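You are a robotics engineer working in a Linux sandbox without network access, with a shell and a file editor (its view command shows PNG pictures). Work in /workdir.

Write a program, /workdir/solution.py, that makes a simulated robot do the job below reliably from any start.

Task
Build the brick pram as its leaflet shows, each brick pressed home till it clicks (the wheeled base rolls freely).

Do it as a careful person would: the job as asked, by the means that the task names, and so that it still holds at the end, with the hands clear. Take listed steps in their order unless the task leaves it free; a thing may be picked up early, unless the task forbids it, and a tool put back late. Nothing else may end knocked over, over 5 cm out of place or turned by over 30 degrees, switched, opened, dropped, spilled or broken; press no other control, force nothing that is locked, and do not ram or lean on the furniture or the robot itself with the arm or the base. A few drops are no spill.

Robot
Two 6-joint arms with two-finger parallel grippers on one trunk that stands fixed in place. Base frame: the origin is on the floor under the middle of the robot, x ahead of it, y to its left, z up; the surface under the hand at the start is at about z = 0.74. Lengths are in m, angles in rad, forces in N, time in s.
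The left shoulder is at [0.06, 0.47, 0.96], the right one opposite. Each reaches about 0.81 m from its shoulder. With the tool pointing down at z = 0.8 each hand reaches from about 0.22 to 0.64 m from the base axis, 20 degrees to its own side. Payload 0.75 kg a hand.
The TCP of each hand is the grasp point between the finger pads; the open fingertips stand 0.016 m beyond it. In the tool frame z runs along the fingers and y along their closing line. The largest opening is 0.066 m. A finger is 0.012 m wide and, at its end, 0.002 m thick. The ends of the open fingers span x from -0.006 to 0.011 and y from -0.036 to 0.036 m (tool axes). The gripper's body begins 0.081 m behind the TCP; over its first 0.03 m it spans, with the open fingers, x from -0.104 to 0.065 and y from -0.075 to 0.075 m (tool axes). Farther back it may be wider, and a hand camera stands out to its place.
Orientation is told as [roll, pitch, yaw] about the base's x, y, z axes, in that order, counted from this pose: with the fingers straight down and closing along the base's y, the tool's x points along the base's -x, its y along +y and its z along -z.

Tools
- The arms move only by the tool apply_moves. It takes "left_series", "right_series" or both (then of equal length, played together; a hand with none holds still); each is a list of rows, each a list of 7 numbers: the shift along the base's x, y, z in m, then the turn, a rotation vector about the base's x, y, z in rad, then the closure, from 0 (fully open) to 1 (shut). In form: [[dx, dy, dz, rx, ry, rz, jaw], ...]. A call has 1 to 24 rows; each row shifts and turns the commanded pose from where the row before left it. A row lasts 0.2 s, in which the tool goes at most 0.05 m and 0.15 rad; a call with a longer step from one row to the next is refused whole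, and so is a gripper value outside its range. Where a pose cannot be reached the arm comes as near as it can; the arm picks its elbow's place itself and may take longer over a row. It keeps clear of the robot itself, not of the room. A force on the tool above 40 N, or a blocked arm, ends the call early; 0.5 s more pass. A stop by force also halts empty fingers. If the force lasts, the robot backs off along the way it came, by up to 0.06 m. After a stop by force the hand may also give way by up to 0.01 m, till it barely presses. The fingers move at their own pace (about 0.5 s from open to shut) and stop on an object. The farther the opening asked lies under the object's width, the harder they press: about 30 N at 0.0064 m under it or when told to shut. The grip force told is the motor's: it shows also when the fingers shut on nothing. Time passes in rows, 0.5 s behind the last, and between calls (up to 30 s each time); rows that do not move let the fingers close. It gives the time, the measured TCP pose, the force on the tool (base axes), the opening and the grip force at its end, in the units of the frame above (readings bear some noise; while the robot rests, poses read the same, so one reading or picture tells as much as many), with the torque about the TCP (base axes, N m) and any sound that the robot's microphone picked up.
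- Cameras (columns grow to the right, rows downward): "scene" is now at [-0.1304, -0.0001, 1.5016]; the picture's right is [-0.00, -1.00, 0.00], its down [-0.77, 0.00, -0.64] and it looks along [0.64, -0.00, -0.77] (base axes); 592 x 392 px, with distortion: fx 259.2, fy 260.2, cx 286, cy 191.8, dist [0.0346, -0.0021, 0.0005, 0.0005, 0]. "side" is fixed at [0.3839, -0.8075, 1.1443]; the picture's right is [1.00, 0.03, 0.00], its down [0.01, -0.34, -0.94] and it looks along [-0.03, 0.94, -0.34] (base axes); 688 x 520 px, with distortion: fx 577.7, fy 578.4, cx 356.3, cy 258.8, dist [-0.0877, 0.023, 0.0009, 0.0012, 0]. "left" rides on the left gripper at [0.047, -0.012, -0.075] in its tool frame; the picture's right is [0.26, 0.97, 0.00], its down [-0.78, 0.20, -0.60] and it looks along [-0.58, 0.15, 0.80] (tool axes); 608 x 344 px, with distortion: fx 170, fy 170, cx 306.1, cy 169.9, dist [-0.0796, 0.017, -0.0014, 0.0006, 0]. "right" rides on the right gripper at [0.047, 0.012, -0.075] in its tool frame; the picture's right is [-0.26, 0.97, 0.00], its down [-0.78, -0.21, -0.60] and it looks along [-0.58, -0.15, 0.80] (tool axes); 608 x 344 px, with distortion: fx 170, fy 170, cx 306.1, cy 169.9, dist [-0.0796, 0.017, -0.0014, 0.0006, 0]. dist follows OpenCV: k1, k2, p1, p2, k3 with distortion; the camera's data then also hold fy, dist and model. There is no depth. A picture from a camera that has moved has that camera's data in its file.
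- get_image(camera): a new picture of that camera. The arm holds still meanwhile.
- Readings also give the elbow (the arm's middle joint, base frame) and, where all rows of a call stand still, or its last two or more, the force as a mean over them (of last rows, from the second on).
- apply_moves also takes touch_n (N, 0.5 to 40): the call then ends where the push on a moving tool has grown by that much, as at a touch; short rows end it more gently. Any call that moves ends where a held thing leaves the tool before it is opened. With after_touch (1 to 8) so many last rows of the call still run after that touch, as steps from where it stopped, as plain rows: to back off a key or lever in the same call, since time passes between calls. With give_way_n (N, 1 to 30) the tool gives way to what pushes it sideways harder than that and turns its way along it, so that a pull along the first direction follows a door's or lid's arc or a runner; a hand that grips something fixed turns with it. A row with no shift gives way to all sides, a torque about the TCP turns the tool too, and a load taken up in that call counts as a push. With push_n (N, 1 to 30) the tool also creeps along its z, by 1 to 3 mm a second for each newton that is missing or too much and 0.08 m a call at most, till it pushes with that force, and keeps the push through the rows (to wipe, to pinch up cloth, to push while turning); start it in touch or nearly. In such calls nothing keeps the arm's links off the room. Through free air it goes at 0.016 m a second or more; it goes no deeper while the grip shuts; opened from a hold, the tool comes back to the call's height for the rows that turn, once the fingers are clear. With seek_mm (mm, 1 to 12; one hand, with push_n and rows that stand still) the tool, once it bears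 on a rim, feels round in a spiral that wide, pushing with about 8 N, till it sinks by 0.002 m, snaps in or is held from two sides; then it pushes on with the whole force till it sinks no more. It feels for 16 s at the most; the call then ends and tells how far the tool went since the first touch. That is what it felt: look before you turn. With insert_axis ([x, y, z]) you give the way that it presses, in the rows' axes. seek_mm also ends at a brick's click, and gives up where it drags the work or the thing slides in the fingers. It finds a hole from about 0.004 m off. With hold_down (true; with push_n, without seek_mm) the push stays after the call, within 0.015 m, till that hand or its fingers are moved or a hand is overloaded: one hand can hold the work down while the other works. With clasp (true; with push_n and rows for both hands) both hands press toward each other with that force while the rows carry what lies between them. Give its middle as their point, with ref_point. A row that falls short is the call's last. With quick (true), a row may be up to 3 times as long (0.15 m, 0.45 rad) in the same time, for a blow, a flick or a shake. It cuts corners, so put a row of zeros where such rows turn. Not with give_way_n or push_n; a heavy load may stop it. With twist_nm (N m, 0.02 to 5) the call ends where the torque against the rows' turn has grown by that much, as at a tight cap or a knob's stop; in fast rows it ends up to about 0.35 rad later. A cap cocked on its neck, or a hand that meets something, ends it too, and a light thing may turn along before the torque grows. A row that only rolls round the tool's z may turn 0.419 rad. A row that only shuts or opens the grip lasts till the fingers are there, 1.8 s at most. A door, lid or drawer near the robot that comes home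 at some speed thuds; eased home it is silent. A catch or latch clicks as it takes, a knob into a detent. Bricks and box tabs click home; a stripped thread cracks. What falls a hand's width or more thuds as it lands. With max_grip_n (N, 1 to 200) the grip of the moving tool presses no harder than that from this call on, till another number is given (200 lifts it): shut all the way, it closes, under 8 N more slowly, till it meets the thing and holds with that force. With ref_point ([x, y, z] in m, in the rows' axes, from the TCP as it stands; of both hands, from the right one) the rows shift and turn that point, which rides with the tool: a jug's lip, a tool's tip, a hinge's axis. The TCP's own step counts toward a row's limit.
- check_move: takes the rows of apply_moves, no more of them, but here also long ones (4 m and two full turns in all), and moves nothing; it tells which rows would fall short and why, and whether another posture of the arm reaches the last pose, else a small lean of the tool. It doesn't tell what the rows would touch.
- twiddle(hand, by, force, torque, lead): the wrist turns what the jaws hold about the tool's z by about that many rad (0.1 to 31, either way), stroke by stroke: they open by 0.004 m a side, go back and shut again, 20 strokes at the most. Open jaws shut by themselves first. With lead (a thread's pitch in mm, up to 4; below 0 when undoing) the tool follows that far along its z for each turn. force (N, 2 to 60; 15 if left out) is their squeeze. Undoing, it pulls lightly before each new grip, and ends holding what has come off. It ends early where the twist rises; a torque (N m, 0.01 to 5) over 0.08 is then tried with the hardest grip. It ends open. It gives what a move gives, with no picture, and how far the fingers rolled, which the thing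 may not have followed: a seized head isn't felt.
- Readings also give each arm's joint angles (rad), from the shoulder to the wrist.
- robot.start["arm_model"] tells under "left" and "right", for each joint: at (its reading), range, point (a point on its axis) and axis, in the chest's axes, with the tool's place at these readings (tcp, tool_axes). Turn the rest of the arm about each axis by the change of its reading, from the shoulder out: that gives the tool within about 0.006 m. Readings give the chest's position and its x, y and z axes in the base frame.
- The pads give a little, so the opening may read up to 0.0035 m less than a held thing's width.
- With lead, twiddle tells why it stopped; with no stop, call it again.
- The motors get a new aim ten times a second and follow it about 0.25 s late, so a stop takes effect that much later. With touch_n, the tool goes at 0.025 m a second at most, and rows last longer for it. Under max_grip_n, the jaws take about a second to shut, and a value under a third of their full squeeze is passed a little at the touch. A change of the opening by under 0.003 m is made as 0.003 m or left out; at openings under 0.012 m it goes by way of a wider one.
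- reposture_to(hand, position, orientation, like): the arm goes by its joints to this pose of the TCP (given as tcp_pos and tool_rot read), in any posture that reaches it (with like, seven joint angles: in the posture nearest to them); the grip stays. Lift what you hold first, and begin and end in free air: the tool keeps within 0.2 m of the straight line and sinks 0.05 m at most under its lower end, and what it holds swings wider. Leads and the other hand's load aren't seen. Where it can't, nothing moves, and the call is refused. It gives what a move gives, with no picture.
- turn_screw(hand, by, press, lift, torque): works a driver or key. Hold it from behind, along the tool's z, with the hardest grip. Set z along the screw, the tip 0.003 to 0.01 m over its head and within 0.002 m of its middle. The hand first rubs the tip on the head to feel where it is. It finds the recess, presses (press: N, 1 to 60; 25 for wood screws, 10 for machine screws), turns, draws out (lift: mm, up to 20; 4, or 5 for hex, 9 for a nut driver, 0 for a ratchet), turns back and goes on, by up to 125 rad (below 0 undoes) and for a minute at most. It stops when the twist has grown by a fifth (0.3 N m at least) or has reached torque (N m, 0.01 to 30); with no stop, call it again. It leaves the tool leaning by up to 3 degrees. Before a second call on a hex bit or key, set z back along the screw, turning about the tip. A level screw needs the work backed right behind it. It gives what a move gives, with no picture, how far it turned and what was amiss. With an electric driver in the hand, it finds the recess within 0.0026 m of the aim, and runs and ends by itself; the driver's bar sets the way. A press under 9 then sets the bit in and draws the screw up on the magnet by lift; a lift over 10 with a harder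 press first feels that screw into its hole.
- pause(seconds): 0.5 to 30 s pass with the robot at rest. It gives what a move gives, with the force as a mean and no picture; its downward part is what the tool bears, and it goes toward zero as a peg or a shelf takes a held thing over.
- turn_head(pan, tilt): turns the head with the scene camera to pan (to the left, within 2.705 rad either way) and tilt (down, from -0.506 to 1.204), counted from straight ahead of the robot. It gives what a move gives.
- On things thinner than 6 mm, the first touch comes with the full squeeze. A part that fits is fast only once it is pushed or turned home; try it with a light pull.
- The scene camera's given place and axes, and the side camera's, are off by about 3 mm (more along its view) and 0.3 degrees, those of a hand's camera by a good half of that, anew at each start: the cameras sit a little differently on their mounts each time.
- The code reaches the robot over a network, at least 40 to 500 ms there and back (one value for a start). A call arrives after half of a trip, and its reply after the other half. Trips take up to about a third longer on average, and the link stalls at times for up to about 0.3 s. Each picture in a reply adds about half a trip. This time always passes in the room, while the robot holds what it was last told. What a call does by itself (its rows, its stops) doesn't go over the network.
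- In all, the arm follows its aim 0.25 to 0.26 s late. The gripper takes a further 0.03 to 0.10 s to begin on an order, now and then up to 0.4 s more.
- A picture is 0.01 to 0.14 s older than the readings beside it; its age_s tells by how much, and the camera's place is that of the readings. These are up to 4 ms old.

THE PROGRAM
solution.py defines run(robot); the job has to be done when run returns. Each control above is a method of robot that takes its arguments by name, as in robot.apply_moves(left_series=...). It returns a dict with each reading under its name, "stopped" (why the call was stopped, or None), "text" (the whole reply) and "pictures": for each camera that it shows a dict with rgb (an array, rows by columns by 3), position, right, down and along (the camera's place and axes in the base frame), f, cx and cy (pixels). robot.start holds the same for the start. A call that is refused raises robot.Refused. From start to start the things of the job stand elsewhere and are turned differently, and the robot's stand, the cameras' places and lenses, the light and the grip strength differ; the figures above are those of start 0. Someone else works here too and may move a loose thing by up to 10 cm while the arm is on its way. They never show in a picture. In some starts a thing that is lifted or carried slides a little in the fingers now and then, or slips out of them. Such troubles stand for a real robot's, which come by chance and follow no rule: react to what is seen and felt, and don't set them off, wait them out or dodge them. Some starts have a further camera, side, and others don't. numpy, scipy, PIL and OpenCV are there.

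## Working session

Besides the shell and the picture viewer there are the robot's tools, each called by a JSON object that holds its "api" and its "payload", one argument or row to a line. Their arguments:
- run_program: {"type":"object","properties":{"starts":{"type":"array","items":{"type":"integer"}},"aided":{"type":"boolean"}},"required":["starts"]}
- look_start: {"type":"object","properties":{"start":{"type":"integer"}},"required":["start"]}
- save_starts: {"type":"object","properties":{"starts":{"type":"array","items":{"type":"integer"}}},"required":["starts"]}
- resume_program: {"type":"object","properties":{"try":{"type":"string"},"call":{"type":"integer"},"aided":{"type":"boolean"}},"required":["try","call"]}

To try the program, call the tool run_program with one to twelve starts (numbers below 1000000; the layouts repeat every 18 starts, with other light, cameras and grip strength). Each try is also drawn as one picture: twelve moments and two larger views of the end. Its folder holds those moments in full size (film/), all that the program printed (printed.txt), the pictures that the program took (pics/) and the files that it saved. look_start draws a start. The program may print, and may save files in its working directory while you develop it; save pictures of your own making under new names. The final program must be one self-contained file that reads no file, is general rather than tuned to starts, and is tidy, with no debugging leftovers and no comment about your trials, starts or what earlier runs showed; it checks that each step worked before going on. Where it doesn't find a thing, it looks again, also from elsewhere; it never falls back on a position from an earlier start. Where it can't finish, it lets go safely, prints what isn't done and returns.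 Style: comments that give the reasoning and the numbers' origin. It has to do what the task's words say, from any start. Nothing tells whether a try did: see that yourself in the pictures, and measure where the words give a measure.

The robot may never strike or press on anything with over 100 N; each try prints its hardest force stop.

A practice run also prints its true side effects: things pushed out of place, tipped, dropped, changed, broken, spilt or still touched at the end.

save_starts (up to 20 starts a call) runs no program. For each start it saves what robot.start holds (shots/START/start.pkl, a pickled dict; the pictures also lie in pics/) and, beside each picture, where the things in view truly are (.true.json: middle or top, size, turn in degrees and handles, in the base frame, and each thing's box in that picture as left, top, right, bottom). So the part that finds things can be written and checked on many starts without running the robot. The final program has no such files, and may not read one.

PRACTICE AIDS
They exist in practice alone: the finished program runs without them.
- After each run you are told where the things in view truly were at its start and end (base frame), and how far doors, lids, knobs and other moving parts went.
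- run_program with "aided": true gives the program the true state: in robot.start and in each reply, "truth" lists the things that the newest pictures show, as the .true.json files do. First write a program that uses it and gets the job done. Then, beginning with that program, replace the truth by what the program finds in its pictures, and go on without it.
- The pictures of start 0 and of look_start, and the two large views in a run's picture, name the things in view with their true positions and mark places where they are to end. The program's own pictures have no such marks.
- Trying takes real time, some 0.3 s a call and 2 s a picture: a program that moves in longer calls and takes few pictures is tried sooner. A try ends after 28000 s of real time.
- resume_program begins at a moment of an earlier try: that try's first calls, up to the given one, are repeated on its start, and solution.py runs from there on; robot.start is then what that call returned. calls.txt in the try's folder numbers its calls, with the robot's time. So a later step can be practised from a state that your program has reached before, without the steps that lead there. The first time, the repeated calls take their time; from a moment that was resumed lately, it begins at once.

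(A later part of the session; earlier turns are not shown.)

```bash
cd /workdir; sed -n 1,420p src/h_skills.py
```

```text
# ---------------------------------------------------------------------------------------------
# Picking up and putting down
# ---------------------------------------------------------------------------------------------

CARRY_HEIGHT = 0.04     # over the loose bricks, yet so low that one that slips stays near
NEAR = 0.03             # fingertips this high over a thing are safe from the readings' errors


def tolerance(x, y, z, *angles):
    """From millimetres and degrees."""
    return np.r_[np.array([x, y, z]) * MM, np.array(angles) * DEG]


def find_again(view, shapes, T, radii=(0.035,), guesses=()):
    """The pose of a known thing, with one of these shapes, within a few centimetres of T or near
    one of the further guesses."""
    fits, yaws = [], np.arange(-15, 16, 5) * DEG
    for shape in shapes:
        for guess in [spot(view, shape, T, yaws, radius).pose for radius in radii] + [T, *guesses]:
            seen = locate(view, shape, guess, spread(6 * MM, 4 * DEG))
            fits.append((support(view, shape, seen), shape, seen))
    found, shape, seen = max(fits, key=lambda fit: (fit[0] - 0.3).sum())
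    if found.mean() < 0.4:
        raise Setback("it is not where it was")
    return count_studs(view, shape, seen)


def identify(view, item, kinds, level, slant):
    """From afar, bricks of one colour look alike and a fallen one like an upright one.  From
    close by, the colour suggests what lies there and the edges decide, as gloss can wash a
    colour out.  Gives the kind, its pose as seen and the level pose that it was sought from."""
    foot, guesses = pose(p=(*item.middle()[:2], level)), []
    for kind in dict.fromkeys(kinds):
        for rest in rests(kind):
            span = 360 // len(symmetries(kind)) if abs(rest[2, 2]) > 0.9 else 360
            for first in range(0, span, 90):
                yaws = np.arange(first, min(span, first + 90), 15) * DEG
                guesses.append((kind, spot(view, SHAPES[kind], foot @ rest, yaws, 0.03)))
    least = max(0.6 * max(sighting.score for _, sighting in guesses), 20)
    guesses = [(kind, spot(view, SHAPES[kind], rough.pose, np.arange(-9, 10, 3) * DEG, 0.006).pose)
               for kind, rough in guesses if rough.score > least]
    shifts = [0] if guesses else [0, -0.012, 0.012]
    guesses += [(item.kind, moved(item.pose, (x, y, 0))) for x in shifts for y in shifts]
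    fits = []
    for kind, guess in guesses:
        shape, upright = SHAPES[kind], guess[2, 2] > 0.9
        sigma = spread(6 * MM, slant) + np.r_[0, 0, 0, np.abs(guess[2, :2]) * 5 * DEG, 0]
        try:
            seen = count_studs(view, shape, locate(view, shape, guess, sigma))
            found, holes = support(view, shape, seen), support(view, shape, seen, [STUD_HOLE])
            colour = spot(view, shape, seen, [0], MM)
        except Setback:
            continue
        # The holes in the studs of an upright brick show plainly, unless it is black.
        if upright and kind.colour != "dark" and (holes - 0.6).sum() < 0:
            continue
        if found.mean() > 0.52 - 0.25 * min(colour.fill + 0.4, 0):
            likely = 1 if upright else 0.4      # few bricks have fallen over
            fits.append((likely * (found - 0.6).sum() + 0.02 * colour.score, kind, seen, guess))
    return max(fits, key=lambda fit: fit[0])[1:] if fits else None


class Approach:
    """Guides the empty hand to the planned grip on a thing."""

    def __init__(self, table, plan, shape, T):
        self.table, self.hand, self.grip = table, plan.hand, plan.grip
        self.shape, self.pose, self.up = shape, T, T[2, :3]
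        # A brick on the board's edge or loose on the pram may lie aslant, and then tells nothing
        # of where down is.
        sides = [table.inside_board(corner) for corner in apply(T, shape.corners())]
        self.riding = plan.item is not table.pram and plan.item.riding
        self.level = (min(sides) > 3 * MM or max(sides) < -3 * MM) and not self.riding
        # A level frame between the fingertips: x toward the camera, y along the closing line.
        self.tips = pose(turn(Y * -self.grip.tilt) @ np.diag([1, -1, -1]), TIP)

    def goal(self, height=0.0):
        return self.pose @ self.grip.tool @ self.tips @ pose(p=Z * height)

    def go(self, height, pace=0.012):
        self.hand.travel(self.goal(height) @ inverse(self.tips), pace=pace)

    def sight(self, height, again=True):
        """For Hand.line_up.  The thing may have been nudged sideways, but it lies as it did."""
        if again:
            view, guess = self.hand.look(), levelled(self.pose, self.up)
            seen = locate(view, self.shape, guess, spread(2.5 * MM, 2.5 * DEG))
            self.pose = self.hand.register(seen, guess, level=False, axes=Z)
            if support(view, self.shape, self.pose).mean() < 0.4:
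                raise Setback("it is no longer where it was")
        return self.goal(height), self.tips

    def come_near(self):
        hand = self.hand
        if hand.closure:
            hand.open_to(FULL_OPENING)
        near = self.goal(self.grip.entry + NEAR) @ inverse(self.tips)
        path = [moved(near, Z * 0.05), near]
        if hand.stretch(path[0]) > 0.595:
            path[0][:3, 3] -= 0.03 * unit(hand.kinematics.wrist(near) * (1, 1, 0))
        hand.travel(*path)

    def settle(self):
        """Goes to just over the studs."""
        above = self.grip.entry + STUD_HEIGHT + 4 * MM
        self.go(above)
        self.sight(above)
        if not self.hand.line_up(lambda again: self.sight(above, again), 0,
                                 tolerance(2.3, 1.7, 2.3, 2, 2.3, 2.3), 4):
            raise Setback("the hand does not settle over it")


class Pickup(Approach):
    """Takes a loose brick or the pram."""

    def __init__(self, table, plan):
        self.item, self.is_pram = plan.item, plan.item is table.pram
        thing = (table.pram, table.pram_pose) if self.is_pram else (plan.item.shape, plan.item.pose)
        super().__init__(table, plan, *thing)

    def run(self):
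        hand, grip = self.hand, self.grip
        self.table.rider = None     # if this fails, the pram has to be reviewed anew
        self.come_near()
        seen = self.recognise() if self.is_pram or self.item.inspected else self.inspect()
        self.pose = hand.register(seen, self.pose, self.level)
        self.up = self.pose[2, :3]
        self.settle()
        if grip.opening < FULL_OPENING:
            hand.open_to(grip.opening)
        else:
            self.thread()
        self.go(0, pace=0.004)
        self.sight(0)
        depth = 0.65 if grip.entry < 6 * MM else 1.1
        if not hand.line_up(lambda again: self.sight(0, again), 0,
                            tolerance(1.6, 2.3, depth, 2, 2.3, 3), 4):
            raise Setback("the fingers do not get down beside it")
        miss, _ = hand.miss(self.goal(), self.tips)
        hand.open_to(0)
        if abs(hand.width + MM - grip.width) > 3 * MM:      # the pads give by about 1 mm
            raise Setback("the fingers did not close on it")
        # The pads have centred it and set it square to their closing line.
        hand.held = nudged(self.tips, -miss * (1, 0, 1, 0, 1, 0)) @ inverse(self.tips) \
            @ inverse(grip.tool)
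        hand.docked = self.riding

    def recognise(self):
        """Gives the pose of the pram or of a brick that has been inspected.  That holds for one
        try, since the fingers may upset it."""
        if not self.is_pram:
            self.item.inspected = False
        view, shapes = self.hand.look(), self.table.pram_shapes() if self.is_pram else [self.shape]
        seen = find_again(view, shapes, self.pose)
        self.shape = max(shapes, key=lambda shape: (support(view, shape, seen) - 0.5).sum())
        return seen

    def inspect(self):
        """Looks whether the brick is what and where the survey took it to be, if need be from
        farther aside, where gloss does not wash it out.  Gives its pose."""
        hand, item = self.hand, self.item
        kinds = [slot.kind for slot in self.table.missing() if slot.kind.colour == item.kind.colour]
        for aside in (0, 0.03, 0.03):
            tool = moved(hand.tool, unit(hand.tool[:3, 0] * (1, 1, 0)) * aside)
            if aside and self.table.is_clear(self.grip, tool @ inverse(self.grip.tool), item, 0.01):
                hand.travel(tool)
            fit = identify(hand.look(), item, kinds, self.table.level(item.middle()),
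                           (4 if self.level else 7) * DEG)
            if fit:
                break
        else:
            self.table.phantoms.append(item)
            raise Setback("it is not where it was")
        kind, seen, resting = fit
        seen, resting = min(((seen @ same, resting @ same) for same in symmetries(kind)),
                            key=lambda pair: -np.trace(pair[0][:3, :3].T @ item.pose[:3, :3]))
        as_planned = kind == item.kind and np.linalg.norm(offset(item.pose, seen)[3:]) < 30 * DEG
        found = self.item = Item(kind, resting, inspected=not as_planned)
        found.pose = moved(resting, (item.middle() - found.middle()) * (1, 1, 0))
        self.table.items = [found] + [other for other in self.table.items if other is not item]
        if not as_planned:
            raise Setback(f"from close by it is a {kind.name} that lies otherwise")
        self.pose = found.pose
        return seen

    def thread(self):
        """Across four studs the open fingers have only 1.2 mm to spare on each side."""
        inside, drop = self.grip.entry - 2 * MM, 6 * MM
        for _ in range(6):
            self.hand.line_up(lambda again: self.sight(inside, again), drop,
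                              tolerance(1.6, 0.45, 1.2, 1, 2, 1.4), 4)
            miss, _ = self.hand.miss(self.goal(inside), self.tips)
            self.hand.sink(self.goal(), self.tips, miss[2] + 1.5 * MM)
            miss, _ = self.hand.miss(*self.sight(inside))
            if miss[2] < 0.8 * MM and abs(miss[1]) < 1.8 * MM:
                return
            self.go(inside + drop)
            self.sight(inside)
        raise Setback("the fingers do not get over its ends")


def check_hold(hand, grip):
    if hand.width < grip.width - 4 * MM:
        hand.held = None
        raise Setback("it slipped out of the fingers")


def let_go(hand, opening):
    hand.ease()
    hand.open_to(opening)
    hand.held, hand.docked = None, False
    hand.rise(0.03)


def lift_off(hand):
    """Raises what has been gripped to the height for carrying, or off the pram."""
    hand.rise(max(BOARD_Z + CARRY_HEIGHT + 0.012 - hand.tool[2, 3], 0.025))
    hand.docked = False


def lower(hand, grip):
    """Lowers the held thing till it stands, by feel, as that height is known only roughly."""
    for _ in range(20):
        check_hold(hand, grip)
        height = hand.tool[2, 3]
        hand.travel(moved(hand.tool, Z * -4 * MM), pace=0.003)
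        if hand.tool[2, 3] > height - 1.3 * MM:
            break


def put_down(hand, grip, goal):
    lift_off(hand)
    tool = goal @ inverse(hand.held)
    here = hand.tool
    height = max(here[2, 3], tool[2, 3] + CARRY_HEIGHT)
    hand.travel(moved(here, Z * (height - here[2, 3])), moved(tool, Z * (height - tool[2, 3])),
                pace=0.025)
    hand.travel(moved(tool, Z * 10 * MM), pace=0.012)
    lower(hand, grip)
    let_go(hand, grip.opening)


# ---------------------------------------------------------------------------------------------
# Fitting a brick
# ---------------------------------------------------------------------------------------------

# Studs enter a brick only within about 0.65 mm of the right place; it then drops by 0.9 mm.
CATCH, DROP = 0.65 * MM, 0.9 * MM
LANDING = 0.55 * MM     # the scatter of a brick's place as it is set down
ERRORS = np.linspace(-1.5, 1.5, 61) * MM    # that the camera may make along the pram


def catches(error):
    """The chance that the studs catch a brick that is so far off."""
    return 0.8 * np.exp(-(error / CATCH) ** 4)


def bell(value, width):
    return np.exp(-0.5 * (value / width) ** 2)


class Fitting:
    """Takes the held brick to its slot and presses it home."""

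    def __init__(self, table, plan):
        self.table, self.hand, self.grip, self.slot = table, plan.hand, plan.grip, plan.slot
        self.shape, self.gripped = SHAPES[plan.slot.kind], plan.hand.held
        self.pram_pose, self.pram_support = table.pram_pose, 0.7
        # Turns the brick's frame so that it has the pram's axes when the brick is in place.
        self.square = pose(plan.goal[:3, :3].T @ table.pram_pose[:3, :3])
        # The camera's error, as measured on bricks that had gone home: it is larger when it looks
        # along the pram, and the edge of a neighbour draws that of the brick.
        self.usual_error = (0.5 * self.slot.abuts - 0.35 * self.slot.tips_pram) * MM
        self.likelihoods = bell(ERRORS - self.usual_error,
                                (0.4 if self.slot.closing[1] else 0.3) * MM)
        self.clicks, self.pops = plan.hand.clicks, plan.hand.pops
        # The brick is set down on the side away from any neighbour and slid across the pram, by
        # this much more than the camera says.
        self.side = np.sign(self.slot.pose[1, 3]) or 1
        self.doubt = (1.8 if self.slot.slim else 1.0) * MM
        # Heights are seen up to 1.3 mm off, so they are judged against those seen on the studs.
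        self.heights, self.hand_on_studs = [], plan.hand.read_pose[2, 3]
        self.perches = 0        # how often the brick has come to rest too high

    @property
    def on_studs(self):
        return np.median(self.heights or [STUD_HEIGHT])

    def seat(self, height=0.0):
        return self.pram_pose @ pose(p=self.slot.pose[:3, 3] + Z * height)

    def carried(self):
        return self.hand.held @ self.square

    def gap(self):
        return offset(self.seat(), self.hand.tool @ self.carried())

    def clicked(self):
        return self.hand.clicks > self.clicks

    def sunk(self):
        gap = self.gap()
        return np.linalg.norm(gap[:2]) < 2.5 * MM \
            and -2.5 * MM < gap[2] < max(STUD_HEIGHT / 2, self.on_studs - 2.6 * MM)

    def see_brick(self, view):
        """Each fit starts from the pose in which the brick was gripped, or the small errors of
        fit upon fit would add up.  A brick that has slid in the fingers is sought afresh."""
        hand, shape = self.hand, self.shape
        view.screens = [(self.table.pram, self.pram_pose, 0)]
        guess = hand.tool @ self.gripped
        seen = locate(view, shape, guess, spread(1.5 * MM, 2.5 * DEG))
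        if np.linalg.norm(offset(guess, seen)[:3]) > 2.5 * MM \
                or support(view, shape, seen).mean() < 0.5:
            seen = max(seen, locate(view, shape, seen, spread(4 * MM, 6 * DEG)),
                       key=lambda T: support(view, shape, T).mean())
            self.gripped = inverse(hand.tool) @ seen
        hand.held = inverse(hand.tool) @ seen
        view.screens = [(shape, seen, 0.7 * MM)]
        return seen

    def tipped(self):
        """The poses of a pram that has tipped under the brick, or hangs from it by its handle."""
        angles = (-8, 8, 16, 24) if self.hand.docked and self.slot.overhangs else ()
        return [self.hand.tool @ self.carried() @ pose(turn(Y * angle * DEG))
                @ pose(p=-self.slot.pose[:3, 3] - Z * STUD_HEIGHT) for angle in angles]

    def look(self):
        """Measures brick and pram.  Gives whether the pram stands on its four wheels, as a brick
        that touches it may tip it or lift it, or None if it is not found then."""
        hand, pram = self.hand, self.table.pram
        check_hold(hand, self.grip)
        try:
            view = hand.look()
            self.see_brick(view)
            seen = locate(view, pram, self.pram_pose, spread(2.5 * MM, 2 * DEG))
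            if support(view, pram, seen).mean() < 0.85 * self.pram_support:
                seen = find_again(view, [pram], self.table.pram_pose, (0.03, 0.07), self.tipped())
            self.pram_support = max(support(view, pram, seen).mean(), 0.6)
        except Setback:
            if hand.docked:
                return None
            raise
        self.table.pram_pose = levelled(seen)
        self.table.pram_pose[2, 3] = BOARD_Z + DECK_HEIGHT
        self.pram_pose = seen if hand.docked else hand.register(seen, self.table.pram_pose, axes=Z)
        return self.pram_pose[2, 2] > np.cos(3 * DEG)

    def run(self):
        self.table.doubtful = self.slot
        if self.hand.docked and not self.come_free():   # it was gripped on the pram
            return self.leave()
        self.come_near()
        self.come_down()
        for _ in range(14):
            if self.table.wheel_margin() < WHEEL_MARGIN \
                    or self.hand.stretch(self.hand.tool) > LONGEST_STRETCH + 0.008:
                raise Setback("the pram has rolled too far")
            if not self.line_up():
                continue
            if self.touch() and self.slide() and self.press() or not self.come_free():
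                return self.leave()
            if self.perches > 2:
                break
        raise Misfit("the brick does not go onto its studs")

    def come_near(self):
        """Carries the brick low as far as it can, then over the pram, and finds that."""
        hand, pram = self.hand, self.table.pram
        lift_off(hand)
        check_hold(hand, self.grip)
        view = hand.look()
        seen, view.screens = self.see_brick(view), []
        counted = count_studs(view, self.shape, seen)
        if counted is not seen:
            self.gripped = hand.held = inverse(hand.tool) @ counted
        height = max(pram.corners()[:, 2].max() - self.slot.pose[2, 3], 0) + 24 * MM
        over = self.seat(height) @ inverse(self.carried())
        away = (hand.tool[:3, 3] - over[:3, 3]) * (1, 1, 0)
        path = [moved(over, unit(away) * min(0.1, np.linalg.norm(away))), over]
        if np.linalg.norm(away) > 0.18:
            path.insert(0, moved(over, unit(away) * 0.16 + Z * (hand.tool[2, 3] - over[2, 3])))
        hand.travel(*path, pace=0.03)
        check_hold(hand, self.grip)
        view = hand.look()
        view.blind = np.maximum(view.blind, view.silhouette(self.shape, self.see_brick(view)))
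        self.pram_pose = hand.register(find_again(view, [pram], self.pram_pose), self.pram_pose)

    def sight(self, place):
        """For Hand.line_up, toward a place that is given from the seat."""
        def sight(again):
            if again:
                self.look()
            return nudged(self.seat(), place), self.carried()
        return sight

    def come_down(self):
        """To just over the neighbours, then past them to just over the studs."""
        berth = self.slot.berth
        for height, aside in ((BRICK + 11 * MM if berth.any() else 17 * MM, 2.1 * MM),
                              (10 * MM, 0.9 * MM)):
            place = np.r_[berth * (aside + self.doubt), height, 0, 0, 0]
            self.hand.travel(nudged(self.seat(), place) @ inverse(self.carried()), pace=0.008)
            self.look()
            if not self.hand.line_up(self.sight(place), 0, tolerance(1.4, 1.4, 3, 1.7, 1.7, 2), 4):
                raise Setback("the brick does not settle over its place")

    def waist(self):
        """How the brick moves over the pram as the waist turns."""
        return self.hand.response(self.seat(), self.carried())[:, WAIST]

    def swing(self):
        """The turn of the waist that takes a brick 3 mm toward the neighbour that guides it.  The
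        pram rolls back from it, and that leaves the brick two seams off, which the studs catch."""
        return 3 * MM / self.waist()[0] if self.slot.abuts else 0.0

    def line_up(self):
        """Along x the brick has to be right before it touches, since the pram then rolls along
        with it; the aim is the place with the best chance after the tries so far."""
        slot, waist = self.slot, self.waist()
```

```bash
cd /workdir; sed -n 421,800p src/h_skills.py
```

```text
        ahead = ERRORS[np.argmax(bell(ERRORS[:, None] - ERRORS, LANDING) @ self.likelihoods)]
        aside = self.side * (self.doubt + 0.9 * MM)
        # Its top leans away from a neighbour that it slides toward, so as not to meet it early.
        place = np.array([ahead, aside, STUD_HEIGHT, -slot.berth[1] * 1.5 * DEG, 0,
                          aside * waist[5] / waist[1]])
        # A turn may put the outermost studs off by 0.25 mm sideways and by 0.35 mm in height.
        span = (slot.extent - 0.99) * PITCH / 2
        limits = tolerance(0.45, 0.9, 1.5, 1, 1, 5)
        limits[3:] = np.minimum(limits[3:], MM * np.r_[0.35 / span[::-1], 0.25 / span.max()])
        if slot.abuts:
            place -= self.swing() * waist
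            place[0], place[4], limits[0] = -0.8 * MM, 0.5 * DEG, 0.8 * MM
        return self.hand.line_up(self.sight(place), 3.4 * MM, limits, 4)

    def set_down(self, swing=0.0):
        """Lowers the brick till it bears lightly.  Gives whether the pram stays level."""
        hand, load = self.hand, 1.5 if self.slot.overhangs else 2.5
        clearance = max(0, hand.read_pose[2, 3] - self.hand_on_studs)
        hand.docked, self.clicks = True, hand.clicks
        hand.sink(self.seat(), self.carried(), clearance - 0.8 * MM, swing)
        hand.bear(load)
        return self.look()

    def touch(self):
        """Gives whether the brick has come to rest on its studs, with a chance to be caught."""
        self.hand_on_studs = self.hand.read_pose[2, 3] - (self.gap()[2] - self.on_studs)
        level, gap = self.set_down(self.swing()), self.gap()
        if level and gap[2] < -3 * MM:
            self.hand.docked = False
            raise Misfit("there is nothing under the brick")
        if gap[2] > STUD_HEIGHT + (1.8 if self.slot.berth.any() else 2.4) * MM:
            self.perches += 1   # on a neighbour, or on a brick that is not home
            self.likelihoods *= 1 - catches(gap[0] - ERRORS)
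            return False
        chance = catches(gap[0] - ERRORS) @ self.likelihoods / self.likelihoods.sum()
        return level and (chance > 0.1 or gap[2] < self.on_studs - DROP
                          or self.slot.abuts and gap[0] > 0)

    def slide(self):
        """Slides the brick across the studs, which the waist does at a constant height.  Gives
        whether it dropped in or stuck there."""
        hand, side, waist = self.hand, self.side, self.waist()[1]
        first = gap = self.gap()
        if self.heights and abs(gap[1]) < self.doubt and gap[2] < self.on_studs - DROP:
            return True
        edge = hand.edges()[int(side * waist > 0), WAIST]
        slack, strain = (hand.angles - hand.aim)[WAIST] + edge, 0.0
        # The arm bends by 3 or 4 mm before a brick begins to slide.
        while strain < 6 * MM and side * gap[1] > 0.2 * MM - self.doubt:
            if abs(gap[1]) > self.doubt or strain > 0:
                self.heights.append(gap[2])
            step = np.clip(side * gap[1] + self.doubt, MM, 1.8 * MM)
            hand.urge(WAIST, slack - side * step / waist)
            if not self.look():
                return False
            last, gap = gap, self.gap()
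            slack, strain = 0, strain + step - side * (last[1] - gap[1])
            if abs(gap[1]) < self.doubt and gap[2] < first[2] - 0.6 * DROP:
                return True
        if abs(gap[1]) < self.doubt and strain >= 6 * MM:
            return True
        self.likelihoods *= 1 - catches((first[0] + gap[0]) / 2 - ERRORS)
        return False

    def lift(self):
        """Raises the brick a little.  Gives whether it came free; if the studs have entered, the
        pram comes along."""
        hand = self.hand
        start = max(hand.read_pose[2, 3], self.hand_on_studs - 2 * MM)
        hand.move([hand.slack_aim(1)], pace=0.012)
        for wanted in (2 * MM, 4 * MM, 6 * MM, 8 * MM):
            for _ in range(12):
                if hand.read_pose[2, 3] < start + wanted:
                    hand.urge(SHOULDER, -0.004)
            level, gap = self.look(), self.gap()
            if level and gap[2] > self.on_studs + 1.8 * MM or np.abs(gap[:2]).max() > PITCH / 2:
                hand.docked = False
                return True
            if wanted > 5 * MM and gap[2] < self.on_studs:
                break
        if level is None:       # a pram that hung on the brick would have stayed in view
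            hand.docked = False
            raise Setback("the pram has rolled away")
        return False

    def press(self):
        """Presses harder step by step till the click, short of the robot's stop at 40 N; a stud
        takes up to 4.5 N.  Gives whether the brick went down.  The long bricks of the handle are
        only pressed so far that they stay on, which the flat plate does by itself.  The pads
        begin to slide at about 29 N, so over the wheels the click is left to the review, too."""
        hand, start, slot = self.hand, self.hand.read_pose, self.slot
        if slot.tips_pram:
            if slot.kind.height == BRICK:
                hand.push(start, 3)
            return self.look() and abs(self.gap()[0] - self.usual_error) < CATCH \
                and -2.5 * MM < self.gap()[2] < self.on_studs - 0.7 * DROP
        hardest = min(40, 12 + 4.5 * slot.studs)
        for load in (3, 5.5, 5.5) if slot.overhangs else np.linspace(4 + slot.studs, hardest, 6):
            if hand.push(start, load) or not self.look() or hand.force > 33 \
                    or self.sunk() and (self.clicked() or slot.over_wheels):
                break
        return self.sunk()

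    def come_free(self):
        """Lifts the brick for another try.  One that is stuck on its studs is pressed instead."""
        for _ in range(2):
            if self.lift():
                return True
            self.set_down()
            if np.linalg.norm(self.gap()[:2]) < 2.5 * MM:
                self.press()
                break
        return False

    def leave(self):
        """The brick is left for review if no click was heard, as happens between two calls, or
        if anything was heard coming loose."""
        hand, grip = self.hand, self.grip
        sunk = self.sunk()
        # Beside the pink plate the fingertips stand between studs and have little room.
        let_go(hand, grip.width + 3.5 * MM if self.slot.kind == PINK_PLATE else grip.opening)
        if sunk and self.clicked() and hand.pops == self.pops and not self.slot.tips_pram:
            self.table.fill(self.slot)


class Review(Approach):
    """Looks after a brick that may have been left on the pram without a click.  If it is in its
    slot, the fingertips press it home from above, where they cannot slip along it."""

    def __init__(self, table, plan):
        self.slot = plan.slot
        super().__init__(table, plan, table.pram_shapes()[1], table.pram_pose)
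        # From the hood to the handle the closing line slopes, but the hand still goes down.
        self.tips = inverse(self.grip.tool) @ levelled(self.grip.tool @ self.tips)

    def view_pram(self):
        """A picture from right over the pram; from farther aside a finger would hide the brick."""
        hand = self.hand
        for last in (False, True):
            view = hand.look()
            seen = find_again(view, self.table.pram_shapes(), self.pose)
            self.pose = hand.register(seen, self.pose)
            view.pose = hand.tool @ hand.mount
            if last or np.linalg.norm(hand.miss(self.goal(), self.tips)[0][:2]) < 5 * MM:
                return view
            self.go(NEAR)

    def find_brick(self):
        """The brick's pose in its slot's frame, or None if it is not near there."""
        table, kind, view = self.table, self.slot.kind, self.view_pram()
        seat = self.pose @ self.slot.pose

        def explains(brick):
            """The bricks beneath have like edges, so it must lie clear of them, and the pram must
            look more like one with it."""
            place = offset(seat, brick)
            if place[2] < -2 * MM and np.linalg.norm(place[:2]) < PITCH / 2:
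                return False
            view.screens = []
            shapes = pram_shape(table.built, (kind, inverse(self.pose) @ brick)), table.pram
            with_it, without = ((support(view, shape, self.pose) - 0.6).sum() for shape in shapes)
            view.screens = [(table.pram, self.pose, 0)]
            return with_it > without and support(view, SHAPES[kind], brick).mean() > 0.55

        view.screens, raised = [(table.pram, self.pose, 0)], moved(seat, Z * 2 * MM)
        brick = locate(view, SHAPES[kind], raised, tolerance(0.5, 0.5, 2.5, 1, 1, 1))
        if explains(brick):
            return inverse(seat) @ brick
        # It may lie aslant with one side on the studs, or anywhere near.  Edges alone would be
        # found too easily then, so it has to show its colour too.
        fits = [locate(view, SHAPES[kind], nudged(seat, tolerance(0, 0, 4, 0, lean, 0)),
                       spread(3 * MM, 8 * DEG)) for lean in (-15, 15)]
        fit = identify(view, Item(kind, raised), [kind], seat[2, 3] + STUD_HEIGHT, 4 * DEG)
        fits = [brick for brick in fits + ([fit[1]] if fit else [])
                if explains(brick) and spot(view, SHAPES[kind], brick, [0], MM).fill > 0]
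        return inverse(seat) @ fits[0] if fits else None

    def in_slot(self, brick):
        """The handle leans as a whole, and a push sets it straight."""
        return brick is not None and brick[2, 2] > np.cos(8 * DEG) \
            and np.linalg.norm(brick[:2, 3]) < (2.2 if self.slot.tips_pram else 1.5) * MM

    def run(self):
        table, hand = self.table, self.hand
        self.come_near()
        before = brick = self.find_brick()
        clicks, pops, firm = hand.clicks, hand.pops, False
        if self.in_slot(before):
            firm = self.press(before[2, 3] > STUD_HEIGHT / 4)
            brick = self.find_brick()
        # A brick whose click went unheard was flush before and stays silent now.  A round one is
        # seen up to 1.6 mm too high, but cannot have stopped half way.
        clicked = hand.clicks > clicks
        flush = STUD_HEIGHT / (1.8 if clicked or self.slot.studs == 1 else 2.5)
        if brick is None:
            table.doubtful = None
            raise Setback("it is not on the pram")
        if not self.in_slot(brick) or brick[2, 3] > flush:
            table.rider = self.slot.pose @ brick
        elif firm and hand.pops == pops and (clicked or before[2, 3] < flush):
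            table.fill(self.slot)

    def forces(self, stands_high):
        """A big brick that stands high gets a last push that is quick enough to get past the
        robot's stop at 40 N, and ends at 50 N."""
        if self.slot.overhangs:
            return (4, 6.5, 8.5, 14, 20, 27)[:2 + self.slot.studs]
        return ((10, 17, 24, 30) + ((50,) if stands_high else ()))[:1 + self.slot.studs // 2]

    def press(self, stands_high):
        """Presses till the click; the handle's long bricks get every push, as a click there may be
        a lower brick's.  Gives whether the pram bore it.  The fingers flex by 2 or 3 mm, so
        something is giving way if they read 5 mm too low."""
        hand, slot = self.hand, self.slot
        hand.open_to(self.grip.width)
        self.settle()
        limits = tolerance(1.2, 1, 1.5, 0.45, 2.3, 1.5) if slot.overhangs \
            else tolerance(0.8, 0.9, 1.5, 2.3, 2.3, 3)
        if not hand.line_up(lambda again: self.sight(0, again), 7 * MM, limits, 5):
            raise Setback("the fingertips do not settle over it")
        clicks = hand.clicks
        floor = hand.read_pose[2, 3] - hand.miss(self.goal(), self.tips)[0][2] - 5 * MM
        hand.sink(self.goal(), self.tips, 3 * MM)
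        hand.bear(2 if slot.overhangs else 3, floor)
        start = hand.read_pose
        for force in self.forces(stands_high):
            if hand.clicks > clicks and not slot.tips_pram or hand.read_pose[2, 3] < floor \
                    or hand.push(start, force, 0.003 if force < 40 else 0.012):
                break
        firm = hand.read_pose[2, 3] > floor
        hand.ease()
        hand.rise(NEAR)
        hand.open_to(FULL_OPENING)
        return firm
```

```bash
cd /workdir; cat tmp/show.py; ls runs | tail -5; ls runs/*046* | head -30; cat src/b_shapes.py | sed -n 1,140p
```

```text
"""show.py RUN:call RUN:call ... -> sheet of raw pictures"""
import sys; sys.path.insert(0,'/workdir/tmp')
from ov import *
ims=[]
for a in sys.argv[1:]:
    r,c=a.split(':'); run=glob.glob('runs/%s'%r.replace('s','_start'))[0]; m=PICS(run); c=min(m,key=lambda k:abs(k-int(c)))
    im=cv2.resize(cv2.imread(m[c]),(760,430)); cv2.putText(im,'%s:%d'%(r,c),(5,20),0,0.6,(0,255,255),2); ims.append(im)
if len(ims)%2: ims.append(ims[0]*0)
cv2.imwrite('tmp/a.png',np.vstack([np.hstack(ims[i:i+2]) for i in range(0,len(ims),2)]))
046_start89
046_start90
046_start91
046_start94
046_start97
runs/046_start80:
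calls.txt
film
film.png
pics
printed.txt
solution.py

runs/046_start82:
calls.txt
film
film.png
pics
printed.txt
solution.py

runs/046_start84:
calls.txt
film
film.png
pics
printed.txt
solution.py

runs/046_start85:
calls.txt
film
film.png
pics
printed.txt
# ---------------------------------------------------------------------------------------------
# The bricks and the leaflet.  All sizes were measured on the set, in close pictures.
# A brick's frame lies in the middle of its underside, x across it and y along it.  The pram's
# frame lies in the middle of the base's deck, x from the hood to the handle.
# ---------------------------------------------------------------------------------------------

PITCH, BRICK, PLATE = 16 * MM, 19.2 * MM, 6.4 * MM
SEAM = 0.26 * MM                        # a brick's side stands this far inside the stud grid
STUD_RADIUS, STUD_BORE, STUD_HEIGHT = 4.69 * MM, 2.56 * MM, 4.13 * MM
ROUND_RADIUS, SLOPE_LIP = 7.62 * MM, 6.2 * MM
DECK_HEIGHT, DECK_THICKNESS = 32 * MM, 9.96 * MM
WHEEL_AT = np.array([32.9, 33.9, -17.9]) * MM       # middle of a wheel's inner face
WHEEL_RADIUS, WHEEL_WIDTH = 13.7 * MM, 12.2 * MM
TREADS = np.array([(i * WHEEL_AT[0], j * (WHEEL_AT[1] + WHEEL_WIDTH / 2), -DECK_HEIGHT)
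                   for i in (-1, 1) for j in (-1, 1)])      # where the wheels touch the ground

Kind = namedtuple("Kind", "name colour across along height form")
BASE = Kind("wheeled base", "dark", 6, 4, DECK_THICKNESS, "base")
WHITE_2X4 = Kind("white 2x4", "white", 2, 4, BRICK, "box")
BLUE_2X4 = Kind("blue 2x4", "blue", 2, 4, BRICK, "box")
PINK_PLATE = Kind("pink 2x2 plate", "pink", 2, 2, PLATE, "box")
WHITE_2X2 = Kind("white 2x2", "white", 2, 2, BRICK, "box")
BLUE_1X4 = Kind("blue 1x4", "blue", 1, 4, BRICK, "box")
RED_2X4 = Kind("red 2x4", "red", 2, 4, BRICK, "box")
RED_SLOPE = Kind("red slope", "red", 2, 4, BRICK, "slope")
YELLOW_ROUND = Kind("yellow round", "yellow", 1, 1, BRICK, "round")
YELLOW_1X4 = Kind("yellow 1x4", "yellow", 1, 4, BRICK, "box")
BLACK_PLATE = Kind("black 1x4 plate", "dark", 1, 4, PLATE, "box")


class Slot:
    """A brick's place on the pram.

    row, column: of its middle, in studs from the hood's right corner; layer: bricks under it.
    closing: the pram's axis along which the fingers close, so that they miss the neighbours.
    berth: the side (x, y) to keep to on the way down, away from those neighbours.
    abuts: the neighbour toward the handle is tall enough to guide the brick.
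    studs: how many enter it, if not all that could.
    """

    def __init__(self, step, kind, row, column, layer, yaw, closing, berth=(0, 0), abuts=False,
                 studs=None):
        self.step, self.kind, self.closing, self.berth = step, kind, closing, np.array(berth)
        self.abuts, self.studs = abuts, studs or kind.across * kind.along
        self.pose = pose(turn(Z * yaw * DEG),
                         ((row - 2.5) * PITCH, (column - 1.5) * PITCH, layer * BRICK))
        self.extent = np.abs(self.pose[:2, :2]) @ (kind.across, kind.along)     # in studs
        # A brick that is one stud wide between the fingers shows little of how it leans there.
        self.slim = self.extent @ (1 - closing[:2]) < 1.5
        # The handle stands beyond the rear axle, where a push of 5 to 11 N tips the pram and
        # shoots it off.  A gripped round brick holds it level; the long ones hold too weakly.
        self.overhangs = self.pose[0, 3] > WHEEL_AT[0]
        self.tips_pram = self.overhangs and self.studs > 1
        # Pads that slid down this brick would jam between it and the wheels.
        self.over_wheels = layer == 0 and closing[1] and row != 2.5

    def __str__(self):
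        return f"{self.kind.name} of step {self.step}"


# The leaflet; its step 1 is the bare base.  The slots of one line may be filled in either order.
# A step is built from the handle's end, so no brick goes down between two others, and a hand
# that leans toward the robot leans away from the neighbour.  Where there is room the fingers
# close along x: then the pram cannot tip about the pads.
LEAFLET = [
    [Slot(2, BLUE_2X4, 4.5, 1.5, 0, 0, X)],
    [Slot(2, WHITE_2X4, 2.5, 1.5, 0, 0, Y, (-1, 0), abuts=True)],
    [Slot(2, BLUE_2X4, 0.5, 1.5, 0, 0, Y, (-1, 0), abuts=True)],
    [Slot(3, PINK_PLATE, 4.5, 1.5, 1, 0, X)],
    [Slot(3, WHITE_2X2, 2.5, 1.5, 1, 0, Y, (-1, 0))],
    [Slot(4, BLUE_1X4, 3.5, 0, 1, 90, X, (0, -1)), Slot(4, BLUE_1X4, 3.5, 3, 1, 90, X, (0, 1))],
    [Slot(5, RED_2X4, 0.5, 1.5, 1, 0, Y, (-1, 0), abuts=True)],
    [Slot(6, RED_2X4, 0.5, 1.5, 2, 0, X)],
    [Slot(7, RED_SLOPE, 0.5, 1.5, 3, 180, Y)],
    [Slot(8, YELLOW_ROUND, 5, 0, 2, 0, X), Slot(8, YELLOW_ROUND, 5, 3, 2, 0, X)],
    [Slot(9, YELLOW_1X4, 5, 1.5, 3, 0, X, studs=2)],
    [Slot(10, BLACK_PLATE, 5, 1.5, 4, 0, X)],
]
HOOD_STUD = np.array([-1.5 * PITCH, 0, 4 * BRICK + STUD_HEIGHT])    # amid the slope's stud tops

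LINE, STUD_RIM, STUD_HOLE, CURVE = range(4)         # sorts of edge


def half_size(kind):
    if kind.form == "round":
        return np.array([ROUND_RADIUS, ROUND_RADIUS, kind.height / 2])
    return np.array([kind.across * PITCH / 2 - SEAM, kind.along * PITCH / 2 - SEAM,
                     kind.height / 2])


class Shape:
    """Bricks as prisms and cylinders: their edges, what they hide and the room they take."""

    def __init__(self, parts=()):
        self.lines = []         # (end, end)
        self.prisms = []        # the planes of each, pointing outward
        self.cylinders = []     # (foot, axis, radius, length, is a stud)
        self.patches = []       # (colour, corners) of each convex piece
        studs = [stud for kind, T in parts for stud in self._add(kind, T)]
        if studs:
            feet, axes = np.array(studs).transpose(1, 0, 2)
            bare = self.distance(feet + axes * STUD_HEIGHT / 2) > 0
            self.cylinders += [(foot, axis, STUD_RADIUS, STUD_HEIGHT, True)
                               for foot, axis in zip(feet[bare], axes[bare])]

    def _add(self, kind, T):
        """Adds a part's body and gives its studs."""
        a, b, _ = half_size(kind)
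        h = kind.height
        if kind.form == "base":
            for side in itertools.product((-1, 1), (-1, 1), (1,)):
                self._add_cylinder(kind.colour, apply(T, WHEEL_AT * side), T[:3, 1] * side[1],
                                   WHEEL_RADIUS, WHEEL_WIDTH)
            T = T @ pose(p=-Z * h)
        if kind.form == "round":
            self._add_cylinder(kind.colour, T[:3, 3], T[:3, 2], a, h)
        else:
            top = [(a, SLOPE_LIP), (0, h)] if kind.form == "slope" else [(a, h)]
            profile = [(-a, 0), (a, 0), *top, (-a, h)]
            near, far = (apply(T, np.array([(x, y, z) for x, z in profile])) for y in (-b, b))
            for i in range(len(profile)):
                self.lines += [(near[i - 1], near[i]), (far[i - 1], far[i]), (near[i], far[i])]
            corners = np.vstack([near, far])
            self.prisms.append(np.unique(ConvexHull(corners).equations.round(7), axis=0))
            self.patches.append((kind.colour, corners))
        rows = np.arange(1 if kind.form == "slope" else kind.across) - (kind.across - 1) / 2
        columns = np.arange(kind.along) - (kind.along - 1) / 2
        return [(apply(T, np.array([i * PITCH, j * PITCH, h])), T[:3, 2])
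                for i in rows for j in columns]

    def _add_cylinder(self, colour, foot, axis, radius, length):
        self.cylinders.append((foot, axis, radius, length, False))
        u = unit(np.cross(axis, X + 2 * Y + 3 * Z))
        angles = np.arange(12)[:, None] * 30 * DEG
        rim = foot + radius * (np.cos(angles) * u + np.sin(angles) * np.cross(axis, u))
        self.patches.append((colour, np.vstack([rim, rim + axis * length])))

    def _cylinder_arrays(self):
        return [np.array([c[i] for c in self.cylinders]) for i in range(4)]
```

```bash
cd /workdir; cat runs/046_start97/printed.txt; sed -n 625,725p runs/046_start97/calls.txt | cut -c1-170 | grep -v apply_moves; ls runs/046_start97/pics | awk -F_ '$1>=620 && $1<=830' | grep png | tr '\n' ' '; cat tmp/ov.py | head -40
```

```text
Fitted the blue 2x4 of step 2.
Fitted the white 2x4 of step 2.
Fitted the blue 2x4 of step 2.
Fitted the pink 2x2 plate of step 3.
Fitted the white 2x2 of step 3.
Setback at the blue 1x4 of step 4: it is no longer where it was.
Fitted the blue 1x4 of step 4.
Fitted the blue 1x4 of step 4.
Fitted the red 2x4 of step 5.
Fitted the red 2x4 of step 6.
Fitted the red slope of step 7.
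Setback at the yellow round of step 8: from close by it is a yellow round that lies otherwise.
Fitted the yellow round of step 8.
Setback at the yellow round of step 8: the brick is not in view or out of reach.
Fitted the yellow round of step 8.
Setback at the yellow 1x4 of step 9: it is not on the pram.
Setback at the yellow 1x4 of step 9: the right arm does not reach there.
Setback at the yellow 1x4 of step 9: the right arm does not reach there.
Setback at the yellow 1x4 of step 9: the left arm does not reach there.
Setback at the yellow 1x4 of step 9: the right arm does not reach there.
Setback at the yellow 1x4 of step 9: the left arm does not reach there.
Setback at the yellow 1x4 of step 9: the right arm does not reach there.
Setback at the yellow 1x4 of step 9: the left arm does not reach there.
Setback at the yellow 1x4 of step 9: the right arm does not reach there.
Setback at the yellow 1x4 of step 9: the right arm does not reach there.
Setback at the yellow 1x4 of step 9: the left arm does not reach there.
Setback at the yellow 1x4 of step 9: it is not where it was.
Setback at the yellow 1x4 of step 9: it is not where it was.
Setback at the yellow 1x4 of step 9: the left arm does not reach there.
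Setback at the yellow 1x4 of step 9: the right arm does not reach there.
Setback at the yellow 1x4 of step 9: the right arm does not reach there.
Setback at the yellow 1x4 of step 9: the left arm does not reach there.
Setback at the yellow 1x4 of step 9: the right arm does not reach there.
Not fitted: yellow 1x4 of step 9, black 1x4 plate of step 10
626 843.1 s get_image
632 853.8 s reposture_to
633 854.0 s get_image
635 886.6 s get_image
637 888.5 s get_image
639 892.0 s reposture_to
641 924.5 s get_image
643 926.8 s get_image
645 930.5 s reposture_to
649 969.7 s get_image
651 972.0 s get_image
653 973.4 s get_image
655 975.2 s get_image
657 977.0 s get_image
671 1001.1 s reposture_to
672 1001.3 s get_image
675 1040.1 s get_image
677 1042.2 s get_image
681 1045.5 s get_image
683 1047.7 s get_image
685 1049.5 s get_image
697 1069.9 s reposture_to
698 1070.1 s get_image
700 1102.7 s get_image
702 1104.6 s get_image
704 1108.1 s reposture_to
706 1140.7 s get_image
708 1142.8 s get_image
710 1146.4 s reposture_to
711 1176.6 s get_image
714 1182.6 s get_image
716 1185.5 s get_image
719 1193.0 s reposture_to
720 1193.2 s get_image
722 1198.2 s get_image
724 1199.9 s get_image
622_left.png 624_left.png 627_left.png 632_left.png 634_left.png 637_left.png 639_left.png 641_left.png 643_left.png 645_left.png 647_left.png 649_left.png 652_left.png 654_left.png 659_left.png 661_left.png 667_left.png 669_left.png 671_left.png 673_left.png 681_scene.png 683_left.png 685_left.png 690_right.png 692_right.png 698_left.png 700_left.png 703_left.png 705_left.png 707_left.png 722_scene.png 725_left.png 727_left.png 731_left.png 733_left.png 735_left.png 749_scene.png 751_left.png 753_left.png 758_right.png 760_right.png 763_scene.png 766_right.png 768_right.png 772_scene.png 774_right.png 776_right.png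 779_right.png 782_right.png 787_right.png 789_right.png 791_right.png 793_right.png 796_right.png 798_right.png 801_right.png 804_right.png 806_right.png 808_right.png 810_right.png 812_right.png 819_scene.png 822_right.png 824_right.png 827_right.png """overlay of logged locate results: ov.py RUN call [call...]"""
import sys,pickle,json,glob,cv2,numpy as np
sys.path.insert(0,'/workdir')
from pram import *
import pram
KINDS={k.name:k for k in list(SHAPES)}
def loadpic(run,call,cam):
    # pics are numbered by call (+offset)
    m=PICS(run)
    f=m[call]
    d=json.load(open(f[:-4]+'.json')) if glob.glob(f[:-4]+'.json') else json.load(open(run+'/pics/000_%s.json'%cam))
    d['rgb']=cv2.imread(f)[...,::-1].copy()
    return d
_P={}
def PICS(run):
    if run not in _P:
        F=[f for f in sorted(glob.glob(run+'/pics/*.png'),key=lambda f:int(f.split('/')[-1].split('_')[0])) if '/000_' not in f]
        C=[int(l.split()[0]) for l in open(run+'/calls.txt') if 'get_image' in l]
        _P[run]=dict(zip(C[len(C)-len(F):],F))
    return _P[run]
def shapeof(e):
    if e['key']=='pram': return Shape([(BASE,np.eye(4))]+[(KINDS[n],p) for n,p in e['built']])
    if e['key']=='fingers': return finger_outline(e['width'])
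    return SHAPES[KINDS[e['key']]]
def viewof(run,e):
    v=View(loadpic(run,e['call'],e['cam'])); v.pose=e['vpose']
    if e['key']!='fingers':
        for side in (-1,1):
            wedge=np.vstack([finger_section(e['width'],side,h) for h in (0,62*MM)])
            for c in (wedge,finger_knuckle(e['width'],side)): fill_hull(v.blind,v.project(e['tool'],c),1)
        v.blind=grown(v.blind,3)
    v.screens=[(shapeof(dict(e,key=k)),b,c) for k,b,c in e['screens']]
    return v
def draw(run,es,S=4,box=None):
    v=viewof(run,es[0]); im=cv2.resize(v.image[...,::-1].astype(np.uint8),None,fx=S,fy=S,interpolation=cv2.INTER_CUBIC); P=[]
    for e,col in zip(es,[(0,255,0),(0,0,255),(255,0,255),(0,255,255)]*9):
        if e['key']=='fingers': continue
        v=viewof(run,e); o=Outline(v,shapeof(e),e['T']); P.append(o.pixels)
        for p in o.pixels: cv2.circle(im,tuple(np.rint((p+0.5)*S-0.5).astype(int)),1,col,-1)
    P=np.vstack(P); c=(P.min(0)+P.max(0))/2; w,h=box or (240,200)
```

```bash
cd /workdir; sed -n 600,632p runs/046_start97/calls.txt | cut -c1-170 | grep -v apply_moves | tr '\n' ';'; rm -f tmp/a.png; python3 tmp/show.py 046s97:626 046s97:633 046s97:635 046s97:637 046s97:641 046s97:643 046s97:649 046s97:672
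```

```text
600 817.4 s get_image;602 819.1 s get_image;605 822.4 s get_image;607 824.0 s get_image;612 828.2 s get_image;614 829.7 s get_image;620 836.2 s get_image;622 838.6 s get_image;624 840.7 s get_image;626 843.1 s get_image;632 853.8 s reposture_to;
```

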